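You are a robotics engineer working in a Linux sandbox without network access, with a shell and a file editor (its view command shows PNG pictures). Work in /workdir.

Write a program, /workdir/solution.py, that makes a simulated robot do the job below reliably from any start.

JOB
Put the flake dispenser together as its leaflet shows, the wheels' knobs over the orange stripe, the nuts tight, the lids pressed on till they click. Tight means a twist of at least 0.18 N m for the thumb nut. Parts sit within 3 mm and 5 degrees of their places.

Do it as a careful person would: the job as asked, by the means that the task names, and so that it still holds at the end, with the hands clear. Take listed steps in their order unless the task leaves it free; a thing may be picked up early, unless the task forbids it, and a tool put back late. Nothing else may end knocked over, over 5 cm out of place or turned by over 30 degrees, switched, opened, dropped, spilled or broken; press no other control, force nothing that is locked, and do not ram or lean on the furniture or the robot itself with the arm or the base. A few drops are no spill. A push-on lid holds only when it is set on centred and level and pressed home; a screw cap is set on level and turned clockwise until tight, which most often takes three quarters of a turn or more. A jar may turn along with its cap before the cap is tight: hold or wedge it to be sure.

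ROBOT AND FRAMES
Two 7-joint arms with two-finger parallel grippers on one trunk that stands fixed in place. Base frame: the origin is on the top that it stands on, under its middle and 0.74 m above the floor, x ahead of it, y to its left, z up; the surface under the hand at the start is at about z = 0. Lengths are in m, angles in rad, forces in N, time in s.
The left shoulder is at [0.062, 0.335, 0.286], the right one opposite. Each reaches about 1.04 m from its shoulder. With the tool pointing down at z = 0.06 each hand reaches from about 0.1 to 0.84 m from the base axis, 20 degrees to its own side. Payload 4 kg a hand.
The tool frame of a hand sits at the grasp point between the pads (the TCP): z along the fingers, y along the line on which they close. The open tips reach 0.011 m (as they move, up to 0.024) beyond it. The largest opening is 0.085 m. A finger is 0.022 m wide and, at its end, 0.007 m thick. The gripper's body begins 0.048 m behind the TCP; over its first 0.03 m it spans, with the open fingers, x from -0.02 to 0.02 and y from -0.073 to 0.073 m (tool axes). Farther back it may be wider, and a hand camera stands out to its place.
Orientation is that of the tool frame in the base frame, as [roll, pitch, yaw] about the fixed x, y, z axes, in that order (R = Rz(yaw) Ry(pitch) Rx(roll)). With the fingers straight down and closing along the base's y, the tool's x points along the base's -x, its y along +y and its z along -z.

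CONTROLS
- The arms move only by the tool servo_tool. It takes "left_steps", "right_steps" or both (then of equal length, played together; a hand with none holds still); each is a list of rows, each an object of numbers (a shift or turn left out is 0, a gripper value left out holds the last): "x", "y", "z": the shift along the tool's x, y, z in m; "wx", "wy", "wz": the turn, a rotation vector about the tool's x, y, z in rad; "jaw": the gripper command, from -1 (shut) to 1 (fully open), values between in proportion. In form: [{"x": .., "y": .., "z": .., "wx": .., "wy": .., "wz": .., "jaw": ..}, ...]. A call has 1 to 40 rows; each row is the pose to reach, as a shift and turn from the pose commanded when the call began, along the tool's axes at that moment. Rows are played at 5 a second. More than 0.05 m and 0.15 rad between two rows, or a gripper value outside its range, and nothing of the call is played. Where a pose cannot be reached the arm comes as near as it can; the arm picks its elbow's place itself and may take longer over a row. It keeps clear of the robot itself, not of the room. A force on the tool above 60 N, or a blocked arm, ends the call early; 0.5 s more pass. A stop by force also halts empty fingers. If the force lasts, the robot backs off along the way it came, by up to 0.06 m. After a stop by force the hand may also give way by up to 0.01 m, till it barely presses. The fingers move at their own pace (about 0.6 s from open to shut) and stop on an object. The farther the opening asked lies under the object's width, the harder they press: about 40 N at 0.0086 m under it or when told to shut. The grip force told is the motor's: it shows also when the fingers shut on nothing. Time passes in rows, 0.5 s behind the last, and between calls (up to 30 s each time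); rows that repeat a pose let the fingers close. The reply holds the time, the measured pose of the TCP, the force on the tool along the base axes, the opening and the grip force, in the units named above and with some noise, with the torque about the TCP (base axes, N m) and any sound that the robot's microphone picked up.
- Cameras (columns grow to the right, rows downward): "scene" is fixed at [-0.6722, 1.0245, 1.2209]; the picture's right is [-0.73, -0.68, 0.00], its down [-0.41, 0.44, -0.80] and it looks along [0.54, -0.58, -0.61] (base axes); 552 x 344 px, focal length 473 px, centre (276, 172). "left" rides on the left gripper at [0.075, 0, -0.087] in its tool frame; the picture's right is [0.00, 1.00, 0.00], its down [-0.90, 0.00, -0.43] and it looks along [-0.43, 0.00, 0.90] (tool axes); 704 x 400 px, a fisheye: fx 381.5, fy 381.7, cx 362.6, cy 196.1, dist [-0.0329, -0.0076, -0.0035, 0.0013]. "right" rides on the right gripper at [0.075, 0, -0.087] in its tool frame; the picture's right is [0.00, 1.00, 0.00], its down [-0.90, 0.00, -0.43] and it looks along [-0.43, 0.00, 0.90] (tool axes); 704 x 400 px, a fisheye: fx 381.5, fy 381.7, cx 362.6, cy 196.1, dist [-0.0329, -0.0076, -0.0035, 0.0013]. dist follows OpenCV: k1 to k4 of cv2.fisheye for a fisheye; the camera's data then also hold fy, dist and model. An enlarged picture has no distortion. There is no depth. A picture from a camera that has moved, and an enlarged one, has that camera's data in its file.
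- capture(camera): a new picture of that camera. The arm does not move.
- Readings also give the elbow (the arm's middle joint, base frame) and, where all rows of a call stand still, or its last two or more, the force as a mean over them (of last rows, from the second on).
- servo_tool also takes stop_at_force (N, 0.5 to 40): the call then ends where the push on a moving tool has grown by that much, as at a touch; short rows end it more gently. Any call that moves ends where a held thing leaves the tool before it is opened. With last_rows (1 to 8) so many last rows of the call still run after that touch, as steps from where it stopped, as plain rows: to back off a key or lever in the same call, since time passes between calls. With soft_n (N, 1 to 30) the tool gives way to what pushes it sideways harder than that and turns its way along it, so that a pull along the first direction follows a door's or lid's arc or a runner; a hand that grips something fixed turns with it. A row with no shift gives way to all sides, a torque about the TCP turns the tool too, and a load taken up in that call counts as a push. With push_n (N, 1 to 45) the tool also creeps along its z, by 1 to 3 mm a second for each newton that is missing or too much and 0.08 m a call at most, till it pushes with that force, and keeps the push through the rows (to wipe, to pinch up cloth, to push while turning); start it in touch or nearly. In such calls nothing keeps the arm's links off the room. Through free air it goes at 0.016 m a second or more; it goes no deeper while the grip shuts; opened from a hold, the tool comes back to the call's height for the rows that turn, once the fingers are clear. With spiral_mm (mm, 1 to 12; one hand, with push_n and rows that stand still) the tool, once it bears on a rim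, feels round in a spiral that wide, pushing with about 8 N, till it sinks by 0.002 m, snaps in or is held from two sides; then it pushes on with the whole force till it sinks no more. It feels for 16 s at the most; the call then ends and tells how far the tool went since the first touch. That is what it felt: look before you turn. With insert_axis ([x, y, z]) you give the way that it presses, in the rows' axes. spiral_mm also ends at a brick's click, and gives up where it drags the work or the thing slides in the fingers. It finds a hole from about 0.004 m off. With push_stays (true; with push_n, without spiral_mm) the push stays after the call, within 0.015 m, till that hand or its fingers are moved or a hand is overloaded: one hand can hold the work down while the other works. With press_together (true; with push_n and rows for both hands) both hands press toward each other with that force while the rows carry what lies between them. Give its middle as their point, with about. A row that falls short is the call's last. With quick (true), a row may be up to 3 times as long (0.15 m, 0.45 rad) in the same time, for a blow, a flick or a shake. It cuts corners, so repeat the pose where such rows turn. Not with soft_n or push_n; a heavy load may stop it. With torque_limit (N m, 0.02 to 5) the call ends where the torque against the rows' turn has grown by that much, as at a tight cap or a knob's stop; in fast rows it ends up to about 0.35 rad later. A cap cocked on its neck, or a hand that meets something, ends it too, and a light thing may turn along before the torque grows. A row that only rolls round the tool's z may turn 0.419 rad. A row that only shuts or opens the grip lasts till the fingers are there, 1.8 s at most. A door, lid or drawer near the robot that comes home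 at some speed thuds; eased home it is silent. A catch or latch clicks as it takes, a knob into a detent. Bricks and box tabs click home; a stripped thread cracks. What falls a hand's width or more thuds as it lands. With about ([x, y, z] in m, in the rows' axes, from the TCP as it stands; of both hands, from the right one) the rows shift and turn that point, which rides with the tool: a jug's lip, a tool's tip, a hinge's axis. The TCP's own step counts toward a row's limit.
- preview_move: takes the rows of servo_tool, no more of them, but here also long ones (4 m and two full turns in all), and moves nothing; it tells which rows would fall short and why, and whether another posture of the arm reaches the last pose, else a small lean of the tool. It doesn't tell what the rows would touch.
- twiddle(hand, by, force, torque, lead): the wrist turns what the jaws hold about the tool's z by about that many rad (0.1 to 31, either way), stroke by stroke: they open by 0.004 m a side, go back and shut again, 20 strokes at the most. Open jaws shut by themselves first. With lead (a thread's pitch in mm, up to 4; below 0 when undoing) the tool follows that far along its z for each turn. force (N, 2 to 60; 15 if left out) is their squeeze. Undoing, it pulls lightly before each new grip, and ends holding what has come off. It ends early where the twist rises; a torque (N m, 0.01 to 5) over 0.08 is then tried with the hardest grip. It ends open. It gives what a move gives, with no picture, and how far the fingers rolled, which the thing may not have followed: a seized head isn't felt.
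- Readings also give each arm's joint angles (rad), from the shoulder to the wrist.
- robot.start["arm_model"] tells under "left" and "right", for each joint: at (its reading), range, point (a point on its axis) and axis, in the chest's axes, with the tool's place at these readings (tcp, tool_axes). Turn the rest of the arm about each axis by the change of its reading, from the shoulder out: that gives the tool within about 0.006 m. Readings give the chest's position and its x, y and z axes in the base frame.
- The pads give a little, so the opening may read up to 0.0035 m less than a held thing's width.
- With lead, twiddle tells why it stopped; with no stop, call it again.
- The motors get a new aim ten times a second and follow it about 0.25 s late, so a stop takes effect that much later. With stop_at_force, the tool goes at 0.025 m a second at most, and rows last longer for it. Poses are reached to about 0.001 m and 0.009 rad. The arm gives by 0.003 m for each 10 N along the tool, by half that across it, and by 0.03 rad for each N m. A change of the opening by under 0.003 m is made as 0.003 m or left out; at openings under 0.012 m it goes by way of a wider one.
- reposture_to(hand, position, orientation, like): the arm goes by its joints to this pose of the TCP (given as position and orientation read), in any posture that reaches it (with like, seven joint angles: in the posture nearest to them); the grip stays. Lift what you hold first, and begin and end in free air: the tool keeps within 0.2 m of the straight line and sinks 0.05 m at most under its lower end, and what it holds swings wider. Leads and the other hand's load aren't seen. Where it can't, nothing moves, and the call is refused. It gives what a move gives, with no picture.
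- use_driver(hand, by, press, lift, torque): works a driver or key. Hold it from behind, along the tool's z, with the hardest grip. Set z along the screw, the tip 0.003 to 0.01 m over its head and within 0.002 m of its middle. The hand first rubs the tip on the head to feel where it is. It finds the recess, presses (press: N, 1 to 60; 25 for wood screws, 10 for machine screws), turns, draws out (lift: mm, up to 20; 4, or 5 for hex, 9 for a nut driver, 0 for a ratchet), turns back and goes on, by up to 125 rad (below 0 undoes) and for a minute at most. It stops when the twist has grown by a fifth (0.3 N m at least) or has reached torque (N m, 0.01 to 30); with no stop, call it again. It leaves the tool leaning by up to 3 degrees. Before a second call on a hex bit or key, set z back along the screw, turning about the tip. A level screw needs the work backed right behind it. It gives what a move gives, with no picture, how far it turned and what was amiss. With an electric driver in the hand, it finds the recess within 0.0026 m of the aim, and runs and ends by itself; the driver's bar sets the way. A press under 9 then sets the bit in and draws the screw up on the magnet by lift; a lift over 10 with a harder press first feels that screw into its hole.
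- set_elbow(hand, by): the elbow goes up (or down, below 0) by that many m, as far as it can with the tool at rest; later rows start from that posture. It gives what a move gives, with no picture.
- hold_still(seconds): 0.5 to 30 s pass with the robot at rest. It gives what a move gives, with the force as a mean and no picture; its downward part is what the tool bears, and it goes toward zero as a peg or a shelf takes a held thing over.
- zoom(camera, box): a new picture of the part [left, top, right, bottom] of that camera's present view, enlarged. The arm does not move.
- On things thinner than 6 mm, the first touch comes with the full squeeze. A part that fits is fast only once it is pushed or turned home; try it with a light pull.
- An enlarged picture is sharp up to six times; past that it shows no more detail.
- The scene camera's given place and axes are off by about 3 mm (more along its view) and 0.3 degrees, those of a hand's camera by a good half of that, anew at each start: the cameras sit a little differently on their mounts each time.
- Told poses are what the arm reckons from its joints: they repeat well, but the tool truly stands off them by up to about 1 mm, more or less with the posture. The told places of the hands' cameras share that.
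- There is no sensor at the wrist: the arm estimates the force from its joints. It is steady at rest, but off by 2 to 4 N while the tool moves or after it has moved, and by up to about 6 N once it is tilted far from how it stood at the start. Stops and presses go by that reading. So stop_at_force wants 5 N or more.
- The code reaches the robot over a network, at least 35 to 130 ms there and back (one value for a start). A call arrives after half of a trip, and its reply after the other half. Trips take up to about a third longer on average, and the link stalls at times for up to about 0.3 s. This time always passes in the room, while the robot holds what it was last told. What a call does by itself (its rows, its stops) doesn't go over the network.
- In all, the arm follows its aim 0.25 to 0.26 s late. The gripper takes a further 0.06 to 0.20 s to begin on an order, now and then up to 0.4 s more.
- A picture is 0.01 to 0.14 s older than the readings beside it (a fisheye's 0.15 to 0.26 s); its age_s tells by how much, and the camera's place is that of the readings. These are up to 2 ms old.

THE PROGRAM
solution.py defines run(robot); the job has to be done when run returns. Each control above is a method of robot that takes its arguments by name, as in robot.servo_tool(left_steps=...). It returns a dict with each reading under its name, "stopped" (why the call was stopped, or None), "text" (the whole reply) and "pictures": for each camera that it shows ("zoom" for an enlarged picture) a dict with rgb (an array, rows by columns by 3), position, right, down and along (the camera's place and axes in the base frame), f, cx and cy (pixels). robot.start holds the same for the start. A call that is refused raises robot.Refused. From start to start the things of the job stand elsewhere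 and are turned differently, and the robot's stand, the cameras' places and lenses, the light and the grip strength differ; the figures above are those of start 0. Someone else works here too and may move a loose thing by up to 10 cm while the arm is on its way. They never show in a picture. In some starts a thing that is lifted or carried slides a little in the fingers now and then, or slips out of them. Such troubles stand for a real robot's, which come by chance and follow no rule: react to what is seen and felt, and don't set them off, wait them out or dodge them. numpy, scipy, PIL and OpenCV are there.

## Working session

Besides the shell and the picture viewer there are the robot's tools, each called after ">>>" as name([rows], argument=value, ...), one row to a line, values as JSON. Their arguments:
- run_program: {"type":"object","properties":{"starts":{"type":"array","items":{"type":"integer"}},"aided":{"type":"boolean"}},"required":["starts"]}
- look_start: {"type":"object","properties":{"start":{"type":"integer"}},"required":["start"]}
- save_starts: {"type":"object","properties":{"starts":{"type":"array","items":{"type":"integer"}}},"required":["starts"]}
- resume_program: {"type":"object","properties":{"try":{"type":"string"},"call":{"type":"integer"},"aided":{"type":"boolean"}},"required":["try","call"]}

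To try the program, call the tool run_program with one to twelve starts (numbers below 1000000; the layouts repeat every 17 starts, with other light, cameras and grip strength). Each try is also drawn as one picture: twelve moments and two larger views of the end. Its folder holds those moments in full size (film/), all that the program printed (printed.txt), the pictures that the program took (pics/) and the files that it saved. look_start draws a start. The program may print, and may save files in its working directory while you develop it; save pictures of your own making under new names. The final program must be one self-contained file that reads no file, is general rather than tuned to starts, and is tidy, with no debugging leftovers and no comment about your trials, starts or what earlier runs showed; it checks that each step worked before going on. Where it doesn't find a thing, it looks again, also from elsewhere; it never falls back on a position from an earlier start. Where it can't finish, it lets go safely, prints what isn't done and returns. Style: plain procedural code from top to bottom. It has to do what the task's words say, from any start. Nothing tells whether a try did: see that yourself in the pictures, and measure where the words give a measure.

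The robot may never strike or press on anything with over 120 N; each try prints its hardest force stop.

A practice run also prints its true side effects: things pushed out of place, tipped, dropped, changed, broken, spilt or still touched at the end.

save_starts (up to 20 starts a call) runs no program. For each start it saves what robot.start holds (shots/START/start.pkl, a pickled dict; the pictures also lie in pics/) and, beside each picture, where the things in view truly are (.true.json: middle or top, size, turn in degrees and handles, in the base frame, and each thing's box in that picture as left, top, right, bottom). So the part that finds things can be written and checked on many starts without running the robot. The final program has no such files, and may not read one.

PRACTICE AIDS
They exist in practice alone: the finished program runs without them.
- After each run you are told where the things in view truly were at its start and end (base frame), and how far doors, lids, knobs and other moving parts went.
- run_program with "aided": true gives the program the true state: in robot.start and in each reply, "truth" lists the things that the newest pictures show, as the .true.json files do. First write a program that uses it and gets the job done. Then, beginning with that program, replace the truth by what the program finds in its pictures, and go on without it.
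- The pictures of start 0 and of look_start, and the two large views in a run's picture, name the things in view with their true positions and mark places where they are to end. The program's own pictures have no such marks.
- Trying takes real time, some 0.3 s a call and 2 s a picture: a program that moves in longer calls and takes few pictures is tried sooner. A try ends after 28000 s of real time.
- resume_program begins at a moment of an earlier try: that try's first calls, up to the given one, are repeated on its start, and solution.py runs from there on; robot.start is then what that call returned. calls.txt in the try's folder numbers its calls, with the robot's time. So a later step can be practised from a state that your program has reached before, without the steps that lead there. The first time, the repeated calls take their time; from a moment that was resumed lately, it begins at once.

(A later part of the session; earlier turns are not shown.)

>>> run_program(starts=[5123,5124,5125,5126,5127,5128,5129,5130])

```text
start 5123: the program ran to its end; ended at 2032 s after 723 calls; force stops 0; side effects: none; picture: runs/035_start5123/film.png
truly, at the start (base frame, m): dispenser base middle [0.334, 0.055, 0.052], turned 26.0 degrees; crumb catcher middle [0.352, 0.315, 0.013], turned -89.0 degrees; bridge plate middle [0.442, 0.316, 0.021], turned -89.0 degrees; pillar middle [0.424, 0.486, 0.03], turned -65.0 degrees; chute middle [0.293, -0.095, 0.021], turned 16.0 degrees; paddle wheel middle [0.3, -0.224, 0.021], turned -87.0 degrees; hopper middle [0.501, -0.083, 0.025], turned -1.0 degrees; pillar middle [0.296, 0.217, 0.038], turned -51.0 degrees; chute middle [0.353, -0.499, 0.021], turned -100.0 degrees; paddle wheel middle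 [0.307, -0.364, 0.021], turned -87.0 degrees; hopper middle [0.485, -0.375, 0.053], turned -87.0 degrees; thumb nut middle [0.276, 0.387, 0.011], turned -73.0 degrees; hopper lid middle [0.391, -0.29, 0.02], turned -87.0 degrees; thumb nut middle [0.364, 0.208, 0.011], turned -65.0 degrees; hopper lid middle [0.48, -0.285, 0.02], turned -87.0 degrees; hopper board middle [0.391, -0.29, 0.009], turned -87.0 degrees
truly, at the end (base frame, m): dispenser base middle [0.329, 0.065, 0.052], turned 21.0 degrees; crumb catcher middle [0.33, 0.065, 0.017], turned 21.0 degrees; bridge plate middle [0.33, 0.064, 0.087], turned 21.0 degrees; pillar middle [0.431, 0.104, 0.048], turned -128.0 degrees; chute middle [0.372, 0.081, 0.108], turned 21.0 degrees; paddle wheel middle [0.374, 0.076, 0.113], turned 22.0 degrees; hopper middle [0.289, 0.049, 0.181], turned 21.0 degrees; pillar middle [0.229, 0.025, 0.048], turned -74.0 degrees; chute middle [0.289, 0.048, 0.108], turned 21.0 degrees; paddle wheel middle [0.292, 0.043, 0.113], turned 21.0 degrees; hopper middle [0.372, 0.081, 0.181], turned -69.0 degrees; thumb nut middle [0.229, 0.025, 0.099], turned -125.0 degrees; hopper lid middle [0.289, 0.049, 0.235], turned -69.0 degrees; thumb nut middle [0.43, 0.104, 0.099], turned -100.0 degrees; hopper lid middle [0.372, 0.081, 0.235], turned -69.0 degrees; pillar board middle [0.357, 0.315, 0.006], turned -89.0 degrees

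start 5124: the program ran to its end; ended at 1776 s after 621 calls; force stops 0; side effects: none; picture: runs/035_start5124/film.png
truly, at the start (base frame, m): dispenser base middle [0.336, -0.024, 0.052], turned 23.0 degrees; crumb catcher middle [0.273, 0.316, 0.013], turned -77.0 degrees; bridge plate middle [0.361, 0.337, 0.021], turned -77.0 degrees; pillar middle [0.237, 0.428, 0.038], turned -116.0 degrees; chute middle [0.382, -0.245, 0.04], turned -84.0 degrees; paddle wheel middle [0.297, -0.274, 0.021], turned -84.0 degrees; hopper middle [0.471, -0.236, 0.053], turned -84.0 degrees; pillar middle [0.252, 0.195, 0.038], turned 12.0 degrees; chute middle [0.401, -0.424, 0.04], turned -84.0 degrees; paddle wheel middle [0.312, -0.414, 0.021], turned -84.0 degrees; hopper middle [0.49, -0.414, 0.053], turned -84.0 degrees; thumb nut middle [0.205, 0.282, 0.011], turned 29.0 degrees; hopper lid middle [0.391, -0.335, 0.02], turned -84.0 degrees; thumb nut middle [0.31, 0.207, 0.011], turned -137.0 degrees; hopper lid middle [0.481, -0.325, 0.02], turned -84.0 degrees; dispenser leaflet middle [0.6, 0.031, 0.128], turned -84.0 degrees
truly, at the end (base frame, m): dispenser base middle [0.337, -0.024, 0.052], turned 22.0 degrees; crumb catcher middle [0.337, -0.025, 0.017], turned -158.0 degrees; bridge plate middle [0.336, -0.025, 0.087], turned 22.0 degrees; pillar middle [0.237, -0.065, 0.048], turned -76.0 degrees; chute middle [0.295, -0.042, 0.108], turned 24.0 degrees; paddle wheel middle [0.297, -0.047, 0.113], turned 24.0 degrees; hopper middle [0.378, -0.008, 0.181], turned -68.0 degrees; pillar middle [0.437, 0.016, 0.048], turned -31.0 degrees; chute middle [0.378, -0.008, 0.108], turned 22.0 degrees; paddle wheel middle [0.381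, -0.014, 0.113], turned 22.0 degrees; hopper middle [0.295, -0.042, 0.181], turned -66.0 degrees; thumb nut middle [0.237, -0.065, 0.099], turned -43.0 degrees; hopper lid middle [0.295, -0.041, 0.236], turned -66.0 degrees; thumb nut middle [0.437, 0.016, 0.099], turned 174.0 degrees; hopper lid middle [0.378, -0.008, 0.235], turned -68.0 degrees; pillar board middle [0.278, 0.317, 0.006], turned -77.0 degrees

start 5125: the program ran to its end; ended at 1894 s after 662 calls; force stops 0; side effects: none; picture: runs/035_start5125/film.png
truly, at the start (base frame, m): dispenser base middle [0.281, -0.021, 0.049], turned 178.0 degrees; crumb catcher middle [0.319, 0.278, 0.01], turned -77.0 degrees; bridge plate middle [0.428, 0.263, 0.018], turned -87.0 degrees; pillar middle [0.363, 0.42, 0.027], turned -18.0 degrees; chute middle [0.302, -0.263, 0.037], turned -93.0 degrees; paddle wheel middle [0.214, -0.278, 0.017], turned -93.0 degrees; hopper middle [0.392, -0.269, 0.05], turned -93.0 degrees; pillar middle [0.259, 0.158, 0.035], turned -87.0 degrees; chute middle [0.291, -0.443, 0.037], turned -93.0 degrees; paddle wheel middle [0.206, -0.418, 0.017], turned -93.0 degrees; hopper middle [0.199, -0.499, 0.044], turned -144.0 degrees; thumb nut middle [0.334, 0.139, 0.008], turned -69.0 degrees; hopper lid middle [0.297, -0.353, 0.017], turned -93.0 degrees; thumb nut middle [0.255, 0.22, 0.008], turned -87.0 degrees; hopper lid middle [0.386, -0.359, 0.017], turned -93.0 degrees; dispenser leaflet middle [0.586, -0.098, 0.124], turned -94.0 degrees
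truly, at the end (base frame, m): dispenser base middle [0.282, -0.022, 0.049], turned 178.0 degrees; crumb catcher middle [0.282, -0.023, 0.014], turned 178.0 degrees; bridge plate middle [0.282, -0.023, 0.084], turned -2.0 degrees; pillar middle [0.174, -0.019, 0.045], turned -98.0 degrees; chute middle [0.328, -0.024, 0.105], turned -2.0 degrees; paddle wheel middle [0.328, -0.017, 0.11], turned 178.0 degrees; hopper middle [0.238, -0.021, 0.178], turned -2.0 degrees; pillar middle [0.39, -0.025, 0.045], turned -112.0 degrees; chute middle [0.238, -0.021, 0.105], turned -2.0 degrees; paddle wheel middle [0.238, -0.016, 0.11], turned 178.0 degrees; hopper middle [0.328, -0.024, 0.178], turned -2.0 degrees; thumb nut middle [0.174, -0.019, 0.096], turned -77.0 degrees; hopper lid middle [0.328, -0.024, 0.232], turned -92.0 degrees; thumb nut middle [0.39, -0.025, 0.096], turned -130.0 degrees; hopper lid middle [0.238, -0.021, 0.232], turned -2.0 degrees; hopper board middle [0.297, -0.354, 0.006], turned -93.0 degrees

start 5126: the program ran to its end; ended at 1940 s after 693 calls; force stops 0; side effects: none; picture: runs/035_start5126/film.png
truly, at the start (base frame, m): dispenser base middle [0.296, 0.043, 0.049], turned -134.0 degrees; crumb catcher middle [0.333, 0.328, 0.01], turned -82.0 degrees; bridge plate middle [0.422, 0.341, 0.018], turned -82.0 degrees; pillar middle [0.26, 0.439, 0.035], turned -79.0 degrees; chute middle [0.31, -0.285, 0.035], turned 29.0 degrees; paddle wheel middle [0.294, -0.214, 0.018], turned -83.0 degrees; hopper middle [0.467, -0.174, 0.05], turned -83.0 degrees; pillar middle [0.271, 0.357, 0.035], turned 17.0 degrees; chute middle [0.399, -0.363, 0.037], turned -83.0 degrees; paddle wheel middle [0.31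, -0.353, 0.018], turned -83.0 degrees; hopper middle [0.576, -0.446, 0.022], turned -53.0 degrees; thumb nut middle [0.308, 0.498, 0.0], turned -70.0 degrees; hopper lid middle [0.316, -0.429, 0.011], turned 94.0 degrees; thumb nut middle [0.274, 0.302, 0.008], turned -40.0 degrees; hopper lid middle [0.478, -0.263, 0.017], turned -83.0 degrees; dispenser leaflet middle [0.62, 0.076, 0.125], turned -85.0 degrees
truly, at the end (base frame, m): dispenser base middle [0.295, 0.044, 0.049], turned -134.0 degrees; crumb catcher middle [0.296, 0.044, 0.014], turned -134.0 degrees; bridge plate middle [0.296, 0.043, 0.084], turned -134.0 degrees; pillar middle [0.22, -0.033, 0.045], turned -26.0 degrees; chute middle [0.265, 0.011, 0.105], turned 46.0 degrees; paddle wheel middle [0.323, 0.08, 0.11], turned -134.0 degrees; hopper middle [0.328, 0.075, 0.178], turned -44.0 degrees; pillar middle [0.371, 0.12, 0.045], turned 100.0 degrees; chute middle [0.328, 0.075, 0.105], turned 46.0 degrees; paddle wheel middle [0.26, 0.016, 0.11], turned -134.0 degrees; hopper middle [0.265, 0.011, 0.178], turned 46.0 degrees; thumb nut middle [0.371, 0.121, 0.096], turned -150.0 degrees; hopper lid middle [0.265, 0.011, 0.232], turned -134.0 degrees; thumb nut middle [0.22, -0.034, 0.096], turned -32.0 degrees; hopper lid middle [0.328, 0.075, 0.232], turned -44.0 degrees; pillar board middle [0.338, 0.328, 0.003], turned -82.0 degrees

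start 5127: the program ran to its end; ended at 1912 s after 663 calls; force stops 0; side effects: none; picture: runs/035_start5127/film.png
truly, at the start (base frame, m): dispenser base middle [0.273, -0.123, 0.052], turned -20.0 degrees; crumb catcher middle [0.268, 0.186, 0.013], turned -84.0 degrees; bridge plate middle [0.358, 0.195, 0.021], turned -84.0 degrees; pillar middle [0.247, 0.291, 0.038], turned -17.0 degrees; chute middle [0.247, -0.392, 0.04], turned -94.0 degrees; paddle wheel middle [0.159, -0.406, 0.021], turned -94.0 degrees; hopper middle [0.337, -0.399, 0.053], turned -94.0 degrees; pillar middle [0.439, 0.063, 0.03], turned -87.0 degrees; chute middle [0.234, -0.572, 0.04], turned -94.0 degrees; paddle wheel middle [0.156, -0.489, 0.021], turned 41.0 degrees; hopper middle [0.324, -0.578, 0.053], turned -94.0 degrees; thumb nut middle [0.316, 0.065, 0.011], turned 94.0 degrees; hopper lid middle [0.241, -0.482, 0.02], turned -94.0 degrees; thumb nut middle [0.263, 0.048, 0.008], turned -141.0 degrees; hopper lid middle [0.33, -0.489, 0.02], turned -94.0 degrees; hopper board middle [0.241, -0.482, 0.009], turned -94.0 degrees
truly, at the end (base frame, m): dispenser base middle [0.273, -0.123, 0.052], turned -21.0 degrees; crumb catcher middle [0.274, -0.123, 0.017], turned 159.0 degrees; bridge plate middle [0.274, -0.123, 0.087], turned 159.0 degrees; pillar middle [0.374, -0.161, 0.048], turned -52.0 degrees; chute middle [0.316, -0.139, 0.108], turned -21.0 degrees; paddle wheel middle [0.314, -0.147, 0.113], turned -21.0 degrees; hopper middle [0.233, -0.107, 0.181], turned -21.0 degrees; pillar middle [0.173, -0.085, 0.048], turned -78.0 degrees; chute middle [0.232, -0.107, 0.108], turned -21.0 degrees; paddle wheel middle [0.23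, -0.113, 0.113], turned -21.0 degrees; hopper middle [0.316, -0.139, 0.181], turned -21.0 degrees; thumb nut middle [0.173, -0.085, 0.099], turned 99.0 degrees; hopper lid middle [0.316, -0.139, 0.235], turned -111.0 degrees; thumb nut middle [0.374, -0.161, 0.099], turned -158.0 degrees; hopper lid middle [0.233, -0.107, 0.235], turned -21.0 degrees; hopper board middle [0.241, -0.482, 0.009], turned -94.0 degrees

start 5128: the program ran to its end; ended at 1933 s after 685 calls; force stops 0; side effects: none; picture: runs/035_start5128/film.png
truly, at the start (base frame, m): dispenser base middle [0.236, 0.13, 0.055], turned -2.0 degrees; crumb catcher middle [0.289, 0.379, 0.016], turned -87.0 degrees; bridge plate middle [0.379, 0.384, 0.024], turned -87.0 degrees; pillar middle [0.204, 0.516, 0.033], turned -123.0 degrees; chute middle [0.323, -0.162, 0.043], turned -87.0 degrees; paddle wheel middle [0.237, -0.187, 0.023], turned -87.0 degrees; hopper middle [0.413, -0.157, 0.056], turned -87.0 degrees; pillar middle [0.266, 0.259, 0.041], turned 154.0 degrees; chute middle [0.333, -0.342, 0.043], turned -87.0 degrees; paddle wheel middle [0.261, -0.397, 0.021], turned -11.0 degrees; hopper middle [0.427, -0.46, 0.027], turned 94.0 degrees; thumb nut middle [0.276, 0.492, 0.014], turned 123.0 degrees; hopper lid middle [0.328, -0.252, 0.023], turned -87.0 degrees; thumb nut middle [0.324, 0.24, 0.007], turned -72.0 degrees; hopper lid middle [0.418, -0.247, 0.023], turned -87.0 degrees; dispenser leaflet middle [0.564, 0.164, 0.13], turned -86.0 degrees
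truly, at the end (base frame, m): dispenser base middle [0.235, 0.132, 0.055], turned -3.0 degrees; crumb catcher middle [0.236, 0.133, 0.02], turned 177.0 degrees; bridge plate middle [0.235, 0.132, 0.09], turned 177.0 degrees; pillar middle [0.343, 0.126, 0.051], turned -54.0 degrees; chute middle [0.28, 0.13, 0.111], turned -3.0 degrees; paddle wheel middle [0.189, 0.129, 0.115], turned -3.0 degrees; hopper middle [0.189, 0.135, 0.184], turned -3.0 degrees; pillar middle [0.127, 0.138, 0.051], turned 139.0 degrees; chute middle [0.189, 0.135, 0.111], turned -3.0 degrees; paddle wheel middle [0.279, 0.123, 0.115], turned -3.0 degrees; hopper middle [0.279, 0.13, 0.184], turned 176.0 degrees; thumb nut middle [0.127, 0.138, 0.102], turned 138.0 degrees; hopper lid middle [0.279, 0.13, 0.238], turned -4.0 degrees; thumb nut middle [0.343, 0.126, 0.102], turned 159.0 degrees; hopper lid middle [0.189, 0.135, 0.239], turned -3.0 degrees; pillar board middle [0.294, 0.379, 0.009], turned -87.0 degrees

start 5129: the program ran to its end; ended at 2210 s after 758 calls; force stops 0; side effects: none; picture: runs/035_start5129/film.png
truly, at the start (base frame, m): dispenser base middle [0.213, 0.049, 0.055], turned -6.0 degrees; crumb catcher middle [0.288, 0.381, 0.016], turned -88.0 degrees; bridge plate middle [0.378, 0.384, 0.024], turned -88.0 degrees; pillar middle [0.187, 0.231, 0.033], turned 3.0 degrees; chute middle [0.187, -0.082, 0.024], turned -163.0 degrees; paddle wheel middle [0.199, -0.213, 0.024], turned -83.0 degrees; hopper middle [0.372, -0.171, 0.056], turned -83.0 degrees; pillar middle [0.21, 0.386, 0.041], turned 172.0 degrees; chute middle [0.306, -0.361, 0.043], turned -83.0 degrees; paddle wheel middle [0.222, -0.401, 0.024], turned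 100.0 degrees; hopper middle [0.395, -0.349, 0.056], turned -83.0 degrees; thumb nut middle [0.265, 0.505, 0.014], turned -107.0 degrees; hopper lid middle [0.295, -0.271, 0.023], turned -83.0 degrees; thumb nut middle [0.235, 0.322, 0.014], turned 7.0 degrees; hopper lid middle [0.384, -0.26, 0.023], turned -83.0 degrees; dispenser leaflet middle [0.548, 0.065, 0.131], turned -88.0 degrees
truly, at the end (base frame, m): dispenser base middle [0.214, 0.049, 0.055], turned -6.0 degrees; crumb catcher middle [0.214, 0.048, 0.02], turned 174.0 degrees; bridge plate middle [0.213, 0.048, 0.09], turned 174.0 degrees; pillar middle [0.107, 0.06, 0.051], turned 108.0 degrees; chute middle [0.258, 0.043, 0.111], turned -7.0 degrees; paddle wheel middle [0.257, 0.035, 0.116], turned -7.0 degrees; hopper middle [0.258, 0.043, 0.184], turned -7.0 degrees; pillar middle [0.321, 0.037, 0.051], turned -149.0 degrees; chute middle [0.169, 0.053, 0.111], turned -6.0 degrees; paddle wheel middle [0.169, 0.046, 0.116], turned -6.0 degrees; hopper middle [0.169, 0.053, 0.184], turned -6.0 degrees; thumb nut middle [0.321, 0.037, 0.102], turned -50.0 degrees; hopper lid middle [0.258, 0.043, 0.238], turned -98.0 degrees; thumb nut middle [0.106, 0.06, 0.102], turned -33.0 degrees; hopper lid middle [0.169, 0.053, 0.238], turned -6.0 degrees; pillar board middle [0.293, 0.381, 0.009], turned -88.0 degrees
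A pillar has slipped out of the fingers and will be fetched again.

start 5130: the program ran to its end; ended at 1875 s after 670 calls; force stops 0; side effects: none; picture: runs/035_start5130/film.png
truly, at the start (base frame, m): dispenser base middle [0.38, -0.004, 0.057], turned -91.0 degrees; crumb catcher middle [0.302, 0.325, 0.018], turned -84.0 degrees; bridge plate middle [0.392, 0.335, 0.026], turned -84.0 degrees; pillar middle [0.207, 0.41, 0.043], turned -84.0 degrees; chute middle [0.251, -0.169, 0.026], turned 23.0 degrees; paddle wheel middle [0.284, -0.293, 0.026], turned -79.0 degrees; hopper middle [0.453, -0.238, 0.058], turned -79.0 degrees; pillar middle [0.251, 0.193, 0.043], turned -40.0 degrees; chute middle [0.4, -0.432, 0.045], turned -79.0 degrees; paddle wheel middle [0.324, -0.374, 0.026], turned -173.0 degrees; hopper middle [0.489, -0.415, 0.058], turned -79.0 degrees; thumb nut middle [0.31, 0.164, 0.008], turned -168.0 degrees; hopper lid middle [0.383, -0.344, 0.025], turned -79.0 degrees; thumb nut middle [0.245, 0.316, 0.016], turned -75.0 degrees; hopper lid middle [0.471, -0.327, 0.025], turned -79.0 degrees; dispenser leaflet middle [0.6, 0.018, 0.133], turned -85.0 degrees
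truly, at the end (base frame, m): dispenser base middle [0.384, -0.005, 0.057], turned -93.0 degrees; crumb catcher middle [0.385, -0.004, 0.022], turned 87.0 degrees; bridge plate middle [0.385, -0.006, 0.092], turned -93.0 degrees; pillar middle [0.379, -0.113, 0.053], turned -58.0 degrees; chute middle [0.383, -0.05, 0.113], turned 87.0 degrees; paddle wheel middle [0.381, 0.04, 0.118], turned -93.0 degrees; hopper middle [0.387, 0.04, 0.186], turned -3.0 degrees; pillar middle [0.39, 0.103, 0.053], turned -55.0 degrees; chute middle [0.387, 0.04, 0.113], turned -93.0 degrees; paddle wheel middle [0.375, -0.05, 0.118], turned -92.0 degrees; hopper middle [0.383, -0.05, 0.186], turned -93.0 degrees; thumb nut middle [0.378, -0.113, 0.104], turned 123.0 degrees; hopper lid middle [0.383, -0.05, 0.24], turned -93.0 degrees; thumb nut middle [0.39, 0.103, 0.104], turned -98.0 degrees; hopper lid middle [0.387, 0.04, 0.24], turned -3.0 degrees; pillar board middle [0.307, 0.325, 0.011], turned -84.0 degrees
```

View /workdir/runs/035_start5123/film.png

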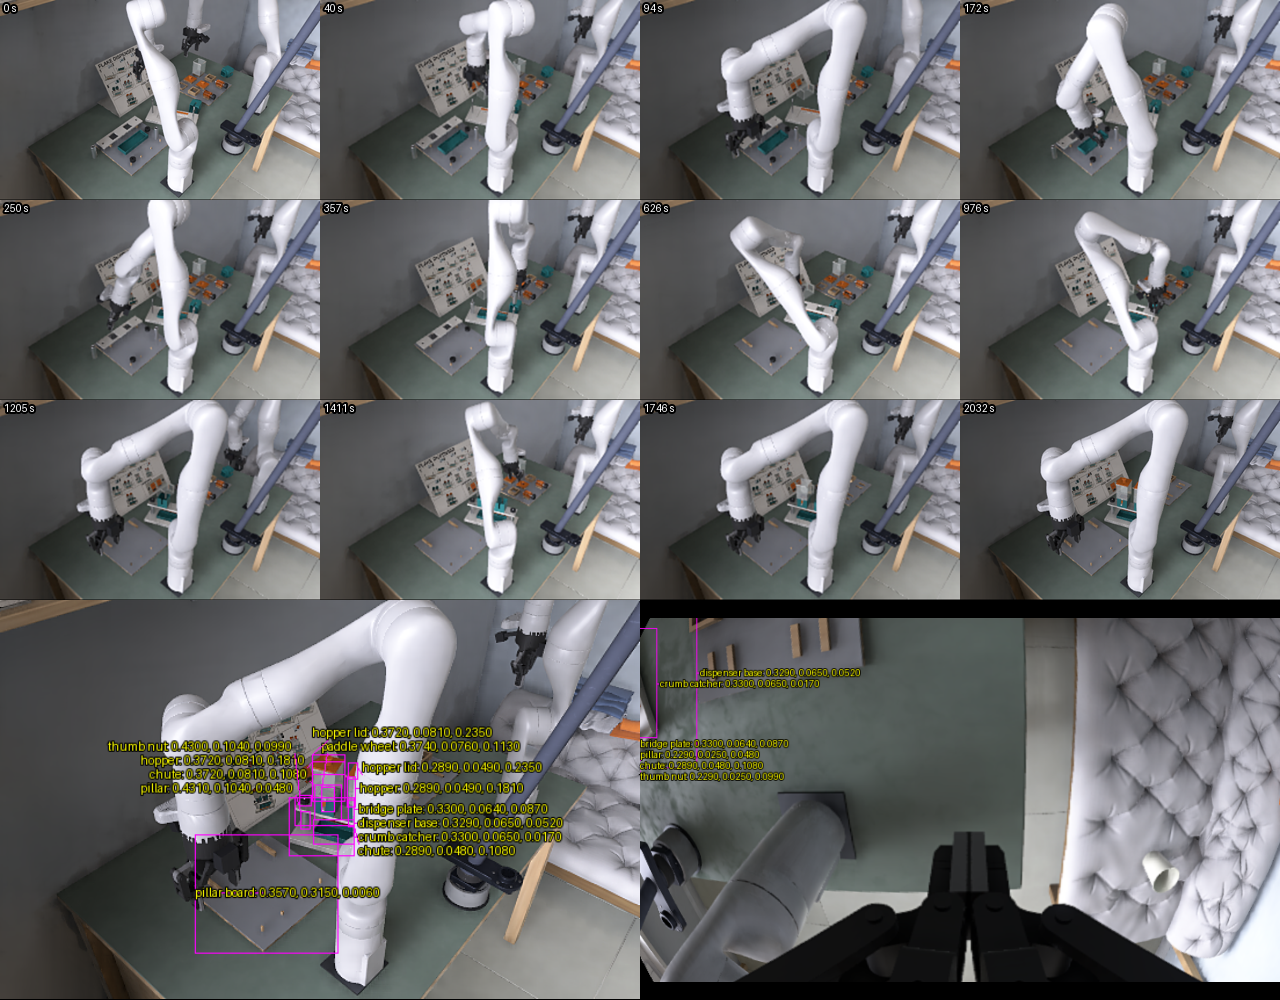

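```bash
cd /workdir && ls runs/035_start5123 | head -20; grep -n twiddle runs/035_start5123/calls.txt | cut -c1-260; grep -n -B3 -A32 'def tighten\|def screw' src/80_job.py | cut -c1-150 | head -90; grep -h -i -E 'twiddle|twist' runs/030_start287/printed.txt | cut -c1-260 | head; md5sum solution.py; grep -n -E 'open\(|pickle|truth|import ' solution.py
```

```text
calls.txt
film
film.png
pics
printed.txt
solution.py
243:243 625.9 s twiddle
244:244 697.6 s twiddle
245:245 735.7 s twiddle
299:299 916.4 s twiddle
300:300 976.0 s twiddle
301:301 1027.1 s twiddle
 289  781     # twiddle fingers rolled: 17.453 | strokes: 6
 290  853     # twiddle fingers rolled: 15.708 | strokes: 6
 291  891     # twiddle fingers rolled: 4.712 | strokes: 4 | stopped: the twist at the wrist rose to the torque asked for
 346 1081     # twiddle fingers rolled: 17.279 | strokes: 6
 347 1152     # twiddle fingers rolled: 15.708 | strokes: 6
 348 1190     # twiddle fingers rolled: 4.712 | strokes: 4 | stopped: the twist at the wrist rose to the torque asked for
c63efe88cd4627d3caf894868e22f8e1  solution.py
7:from dataclasses import dataclass
8:from functools import lru_cache
9:from itertools import product
10:from types import SimpleNamespace as Record
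12:import cv2
13:import numpy as np
14:from scipy import ndimage
15:from scipy.spatial.transform import Rotation
```

```bash
cd /workdir && grep -n -B12 -A14 'twiddle' solution.py | cut -c1-140; grep -n -i 'TIGHT' solution.py | head; grep -n '"snap"\|snap' solution.py | head -5; cmp solution.py runs/035_start5130/solution.py && cmp solution.py runs/034_start5116/solution.py && echo same; cat runs/03[45]_start*/printed.txt
```

```text
2011-
2012-def tighten(nut, step):
2013-    """Runs a nut that sits on its thread down till it is tight. Tells whether it is."""
2014-    hand = stand_over(nut, 0.035, 42 * MM, -1.2)
2015-    if not hand:
2016-        return False
2017-    arm = rig.arms[hand]
2018-    above, roll, stopped = arm.aim, joints(hand)[6], None
2019-    around = shift(*nut.pose[:3, 3] + Z * (fingertip(28 * MM) - 3.5 * MM) - above[:3, 3]) @ above
2020-    for rise in (0.018, 0):
2021-        stopped = stopped or move(hand, raised(around, rise), stop_at_force=10)
2022-    for _ in range(4):
2023:        stopped = stopped or call("twiddle", hand=hand, by=20, force=20, torque=TIGHT, lead=THREAD_PITCH)["stopped"]
2024-    arm.aim = tool_pose(hand)
2025-    back_off(hand, raised(arm.aim, 0.07))
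2026-    move(hand, *[arm.aim @ turn(Z * share * (roll - joints(hand)[6])) for share in (0.5, 1)])
2027-    forget(nut)
2028-    seen = look_at_seat(hand, step, THREAD_LENGTH)
2029-    home = raised(place_of(step), -THREAD_LENGTH)
2030-    if seen and gap(seen.pose, home)[0] < 3 * MM and "torque asked" in (stopped or ""):
2031-        seen.pose, seen.seat = home, step.seat
2032-    return bool(built(step))
2033-
2034-
2035-def press_home(lid):
2036-    """Presses on a lid's knob with shut fingers, harder and harder, till it clicks. Tells whether it did."""
2037-    hand = None if rig.clicked else stand_over(lid, 0.035, 0, 0)
1797:THREAD_PITCH, THREAD_LENGTH, TIGHT = 1.25, 7.5 * MM, 0.3
2012:def tighten(nut, step):
2013:    """Runs a nut that sits on its thread down till it is tight. Tells whether it is."""
2023:        stopped = stopped or call("twiddle", hand=hand, by=20, force=20, torque=TIGHT, lead=THREAD_PITCH)["stopped"]
2056:        fast = tighten(thing, step)
794:    rig.clicked |= any(sound in str(reply.get("heard")) for sound in ("snap", "click"))
same
A chute has slipped out of the fingers and will be fetched again.
A pillar has slipped out of the fingers and will be fetched again.
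```

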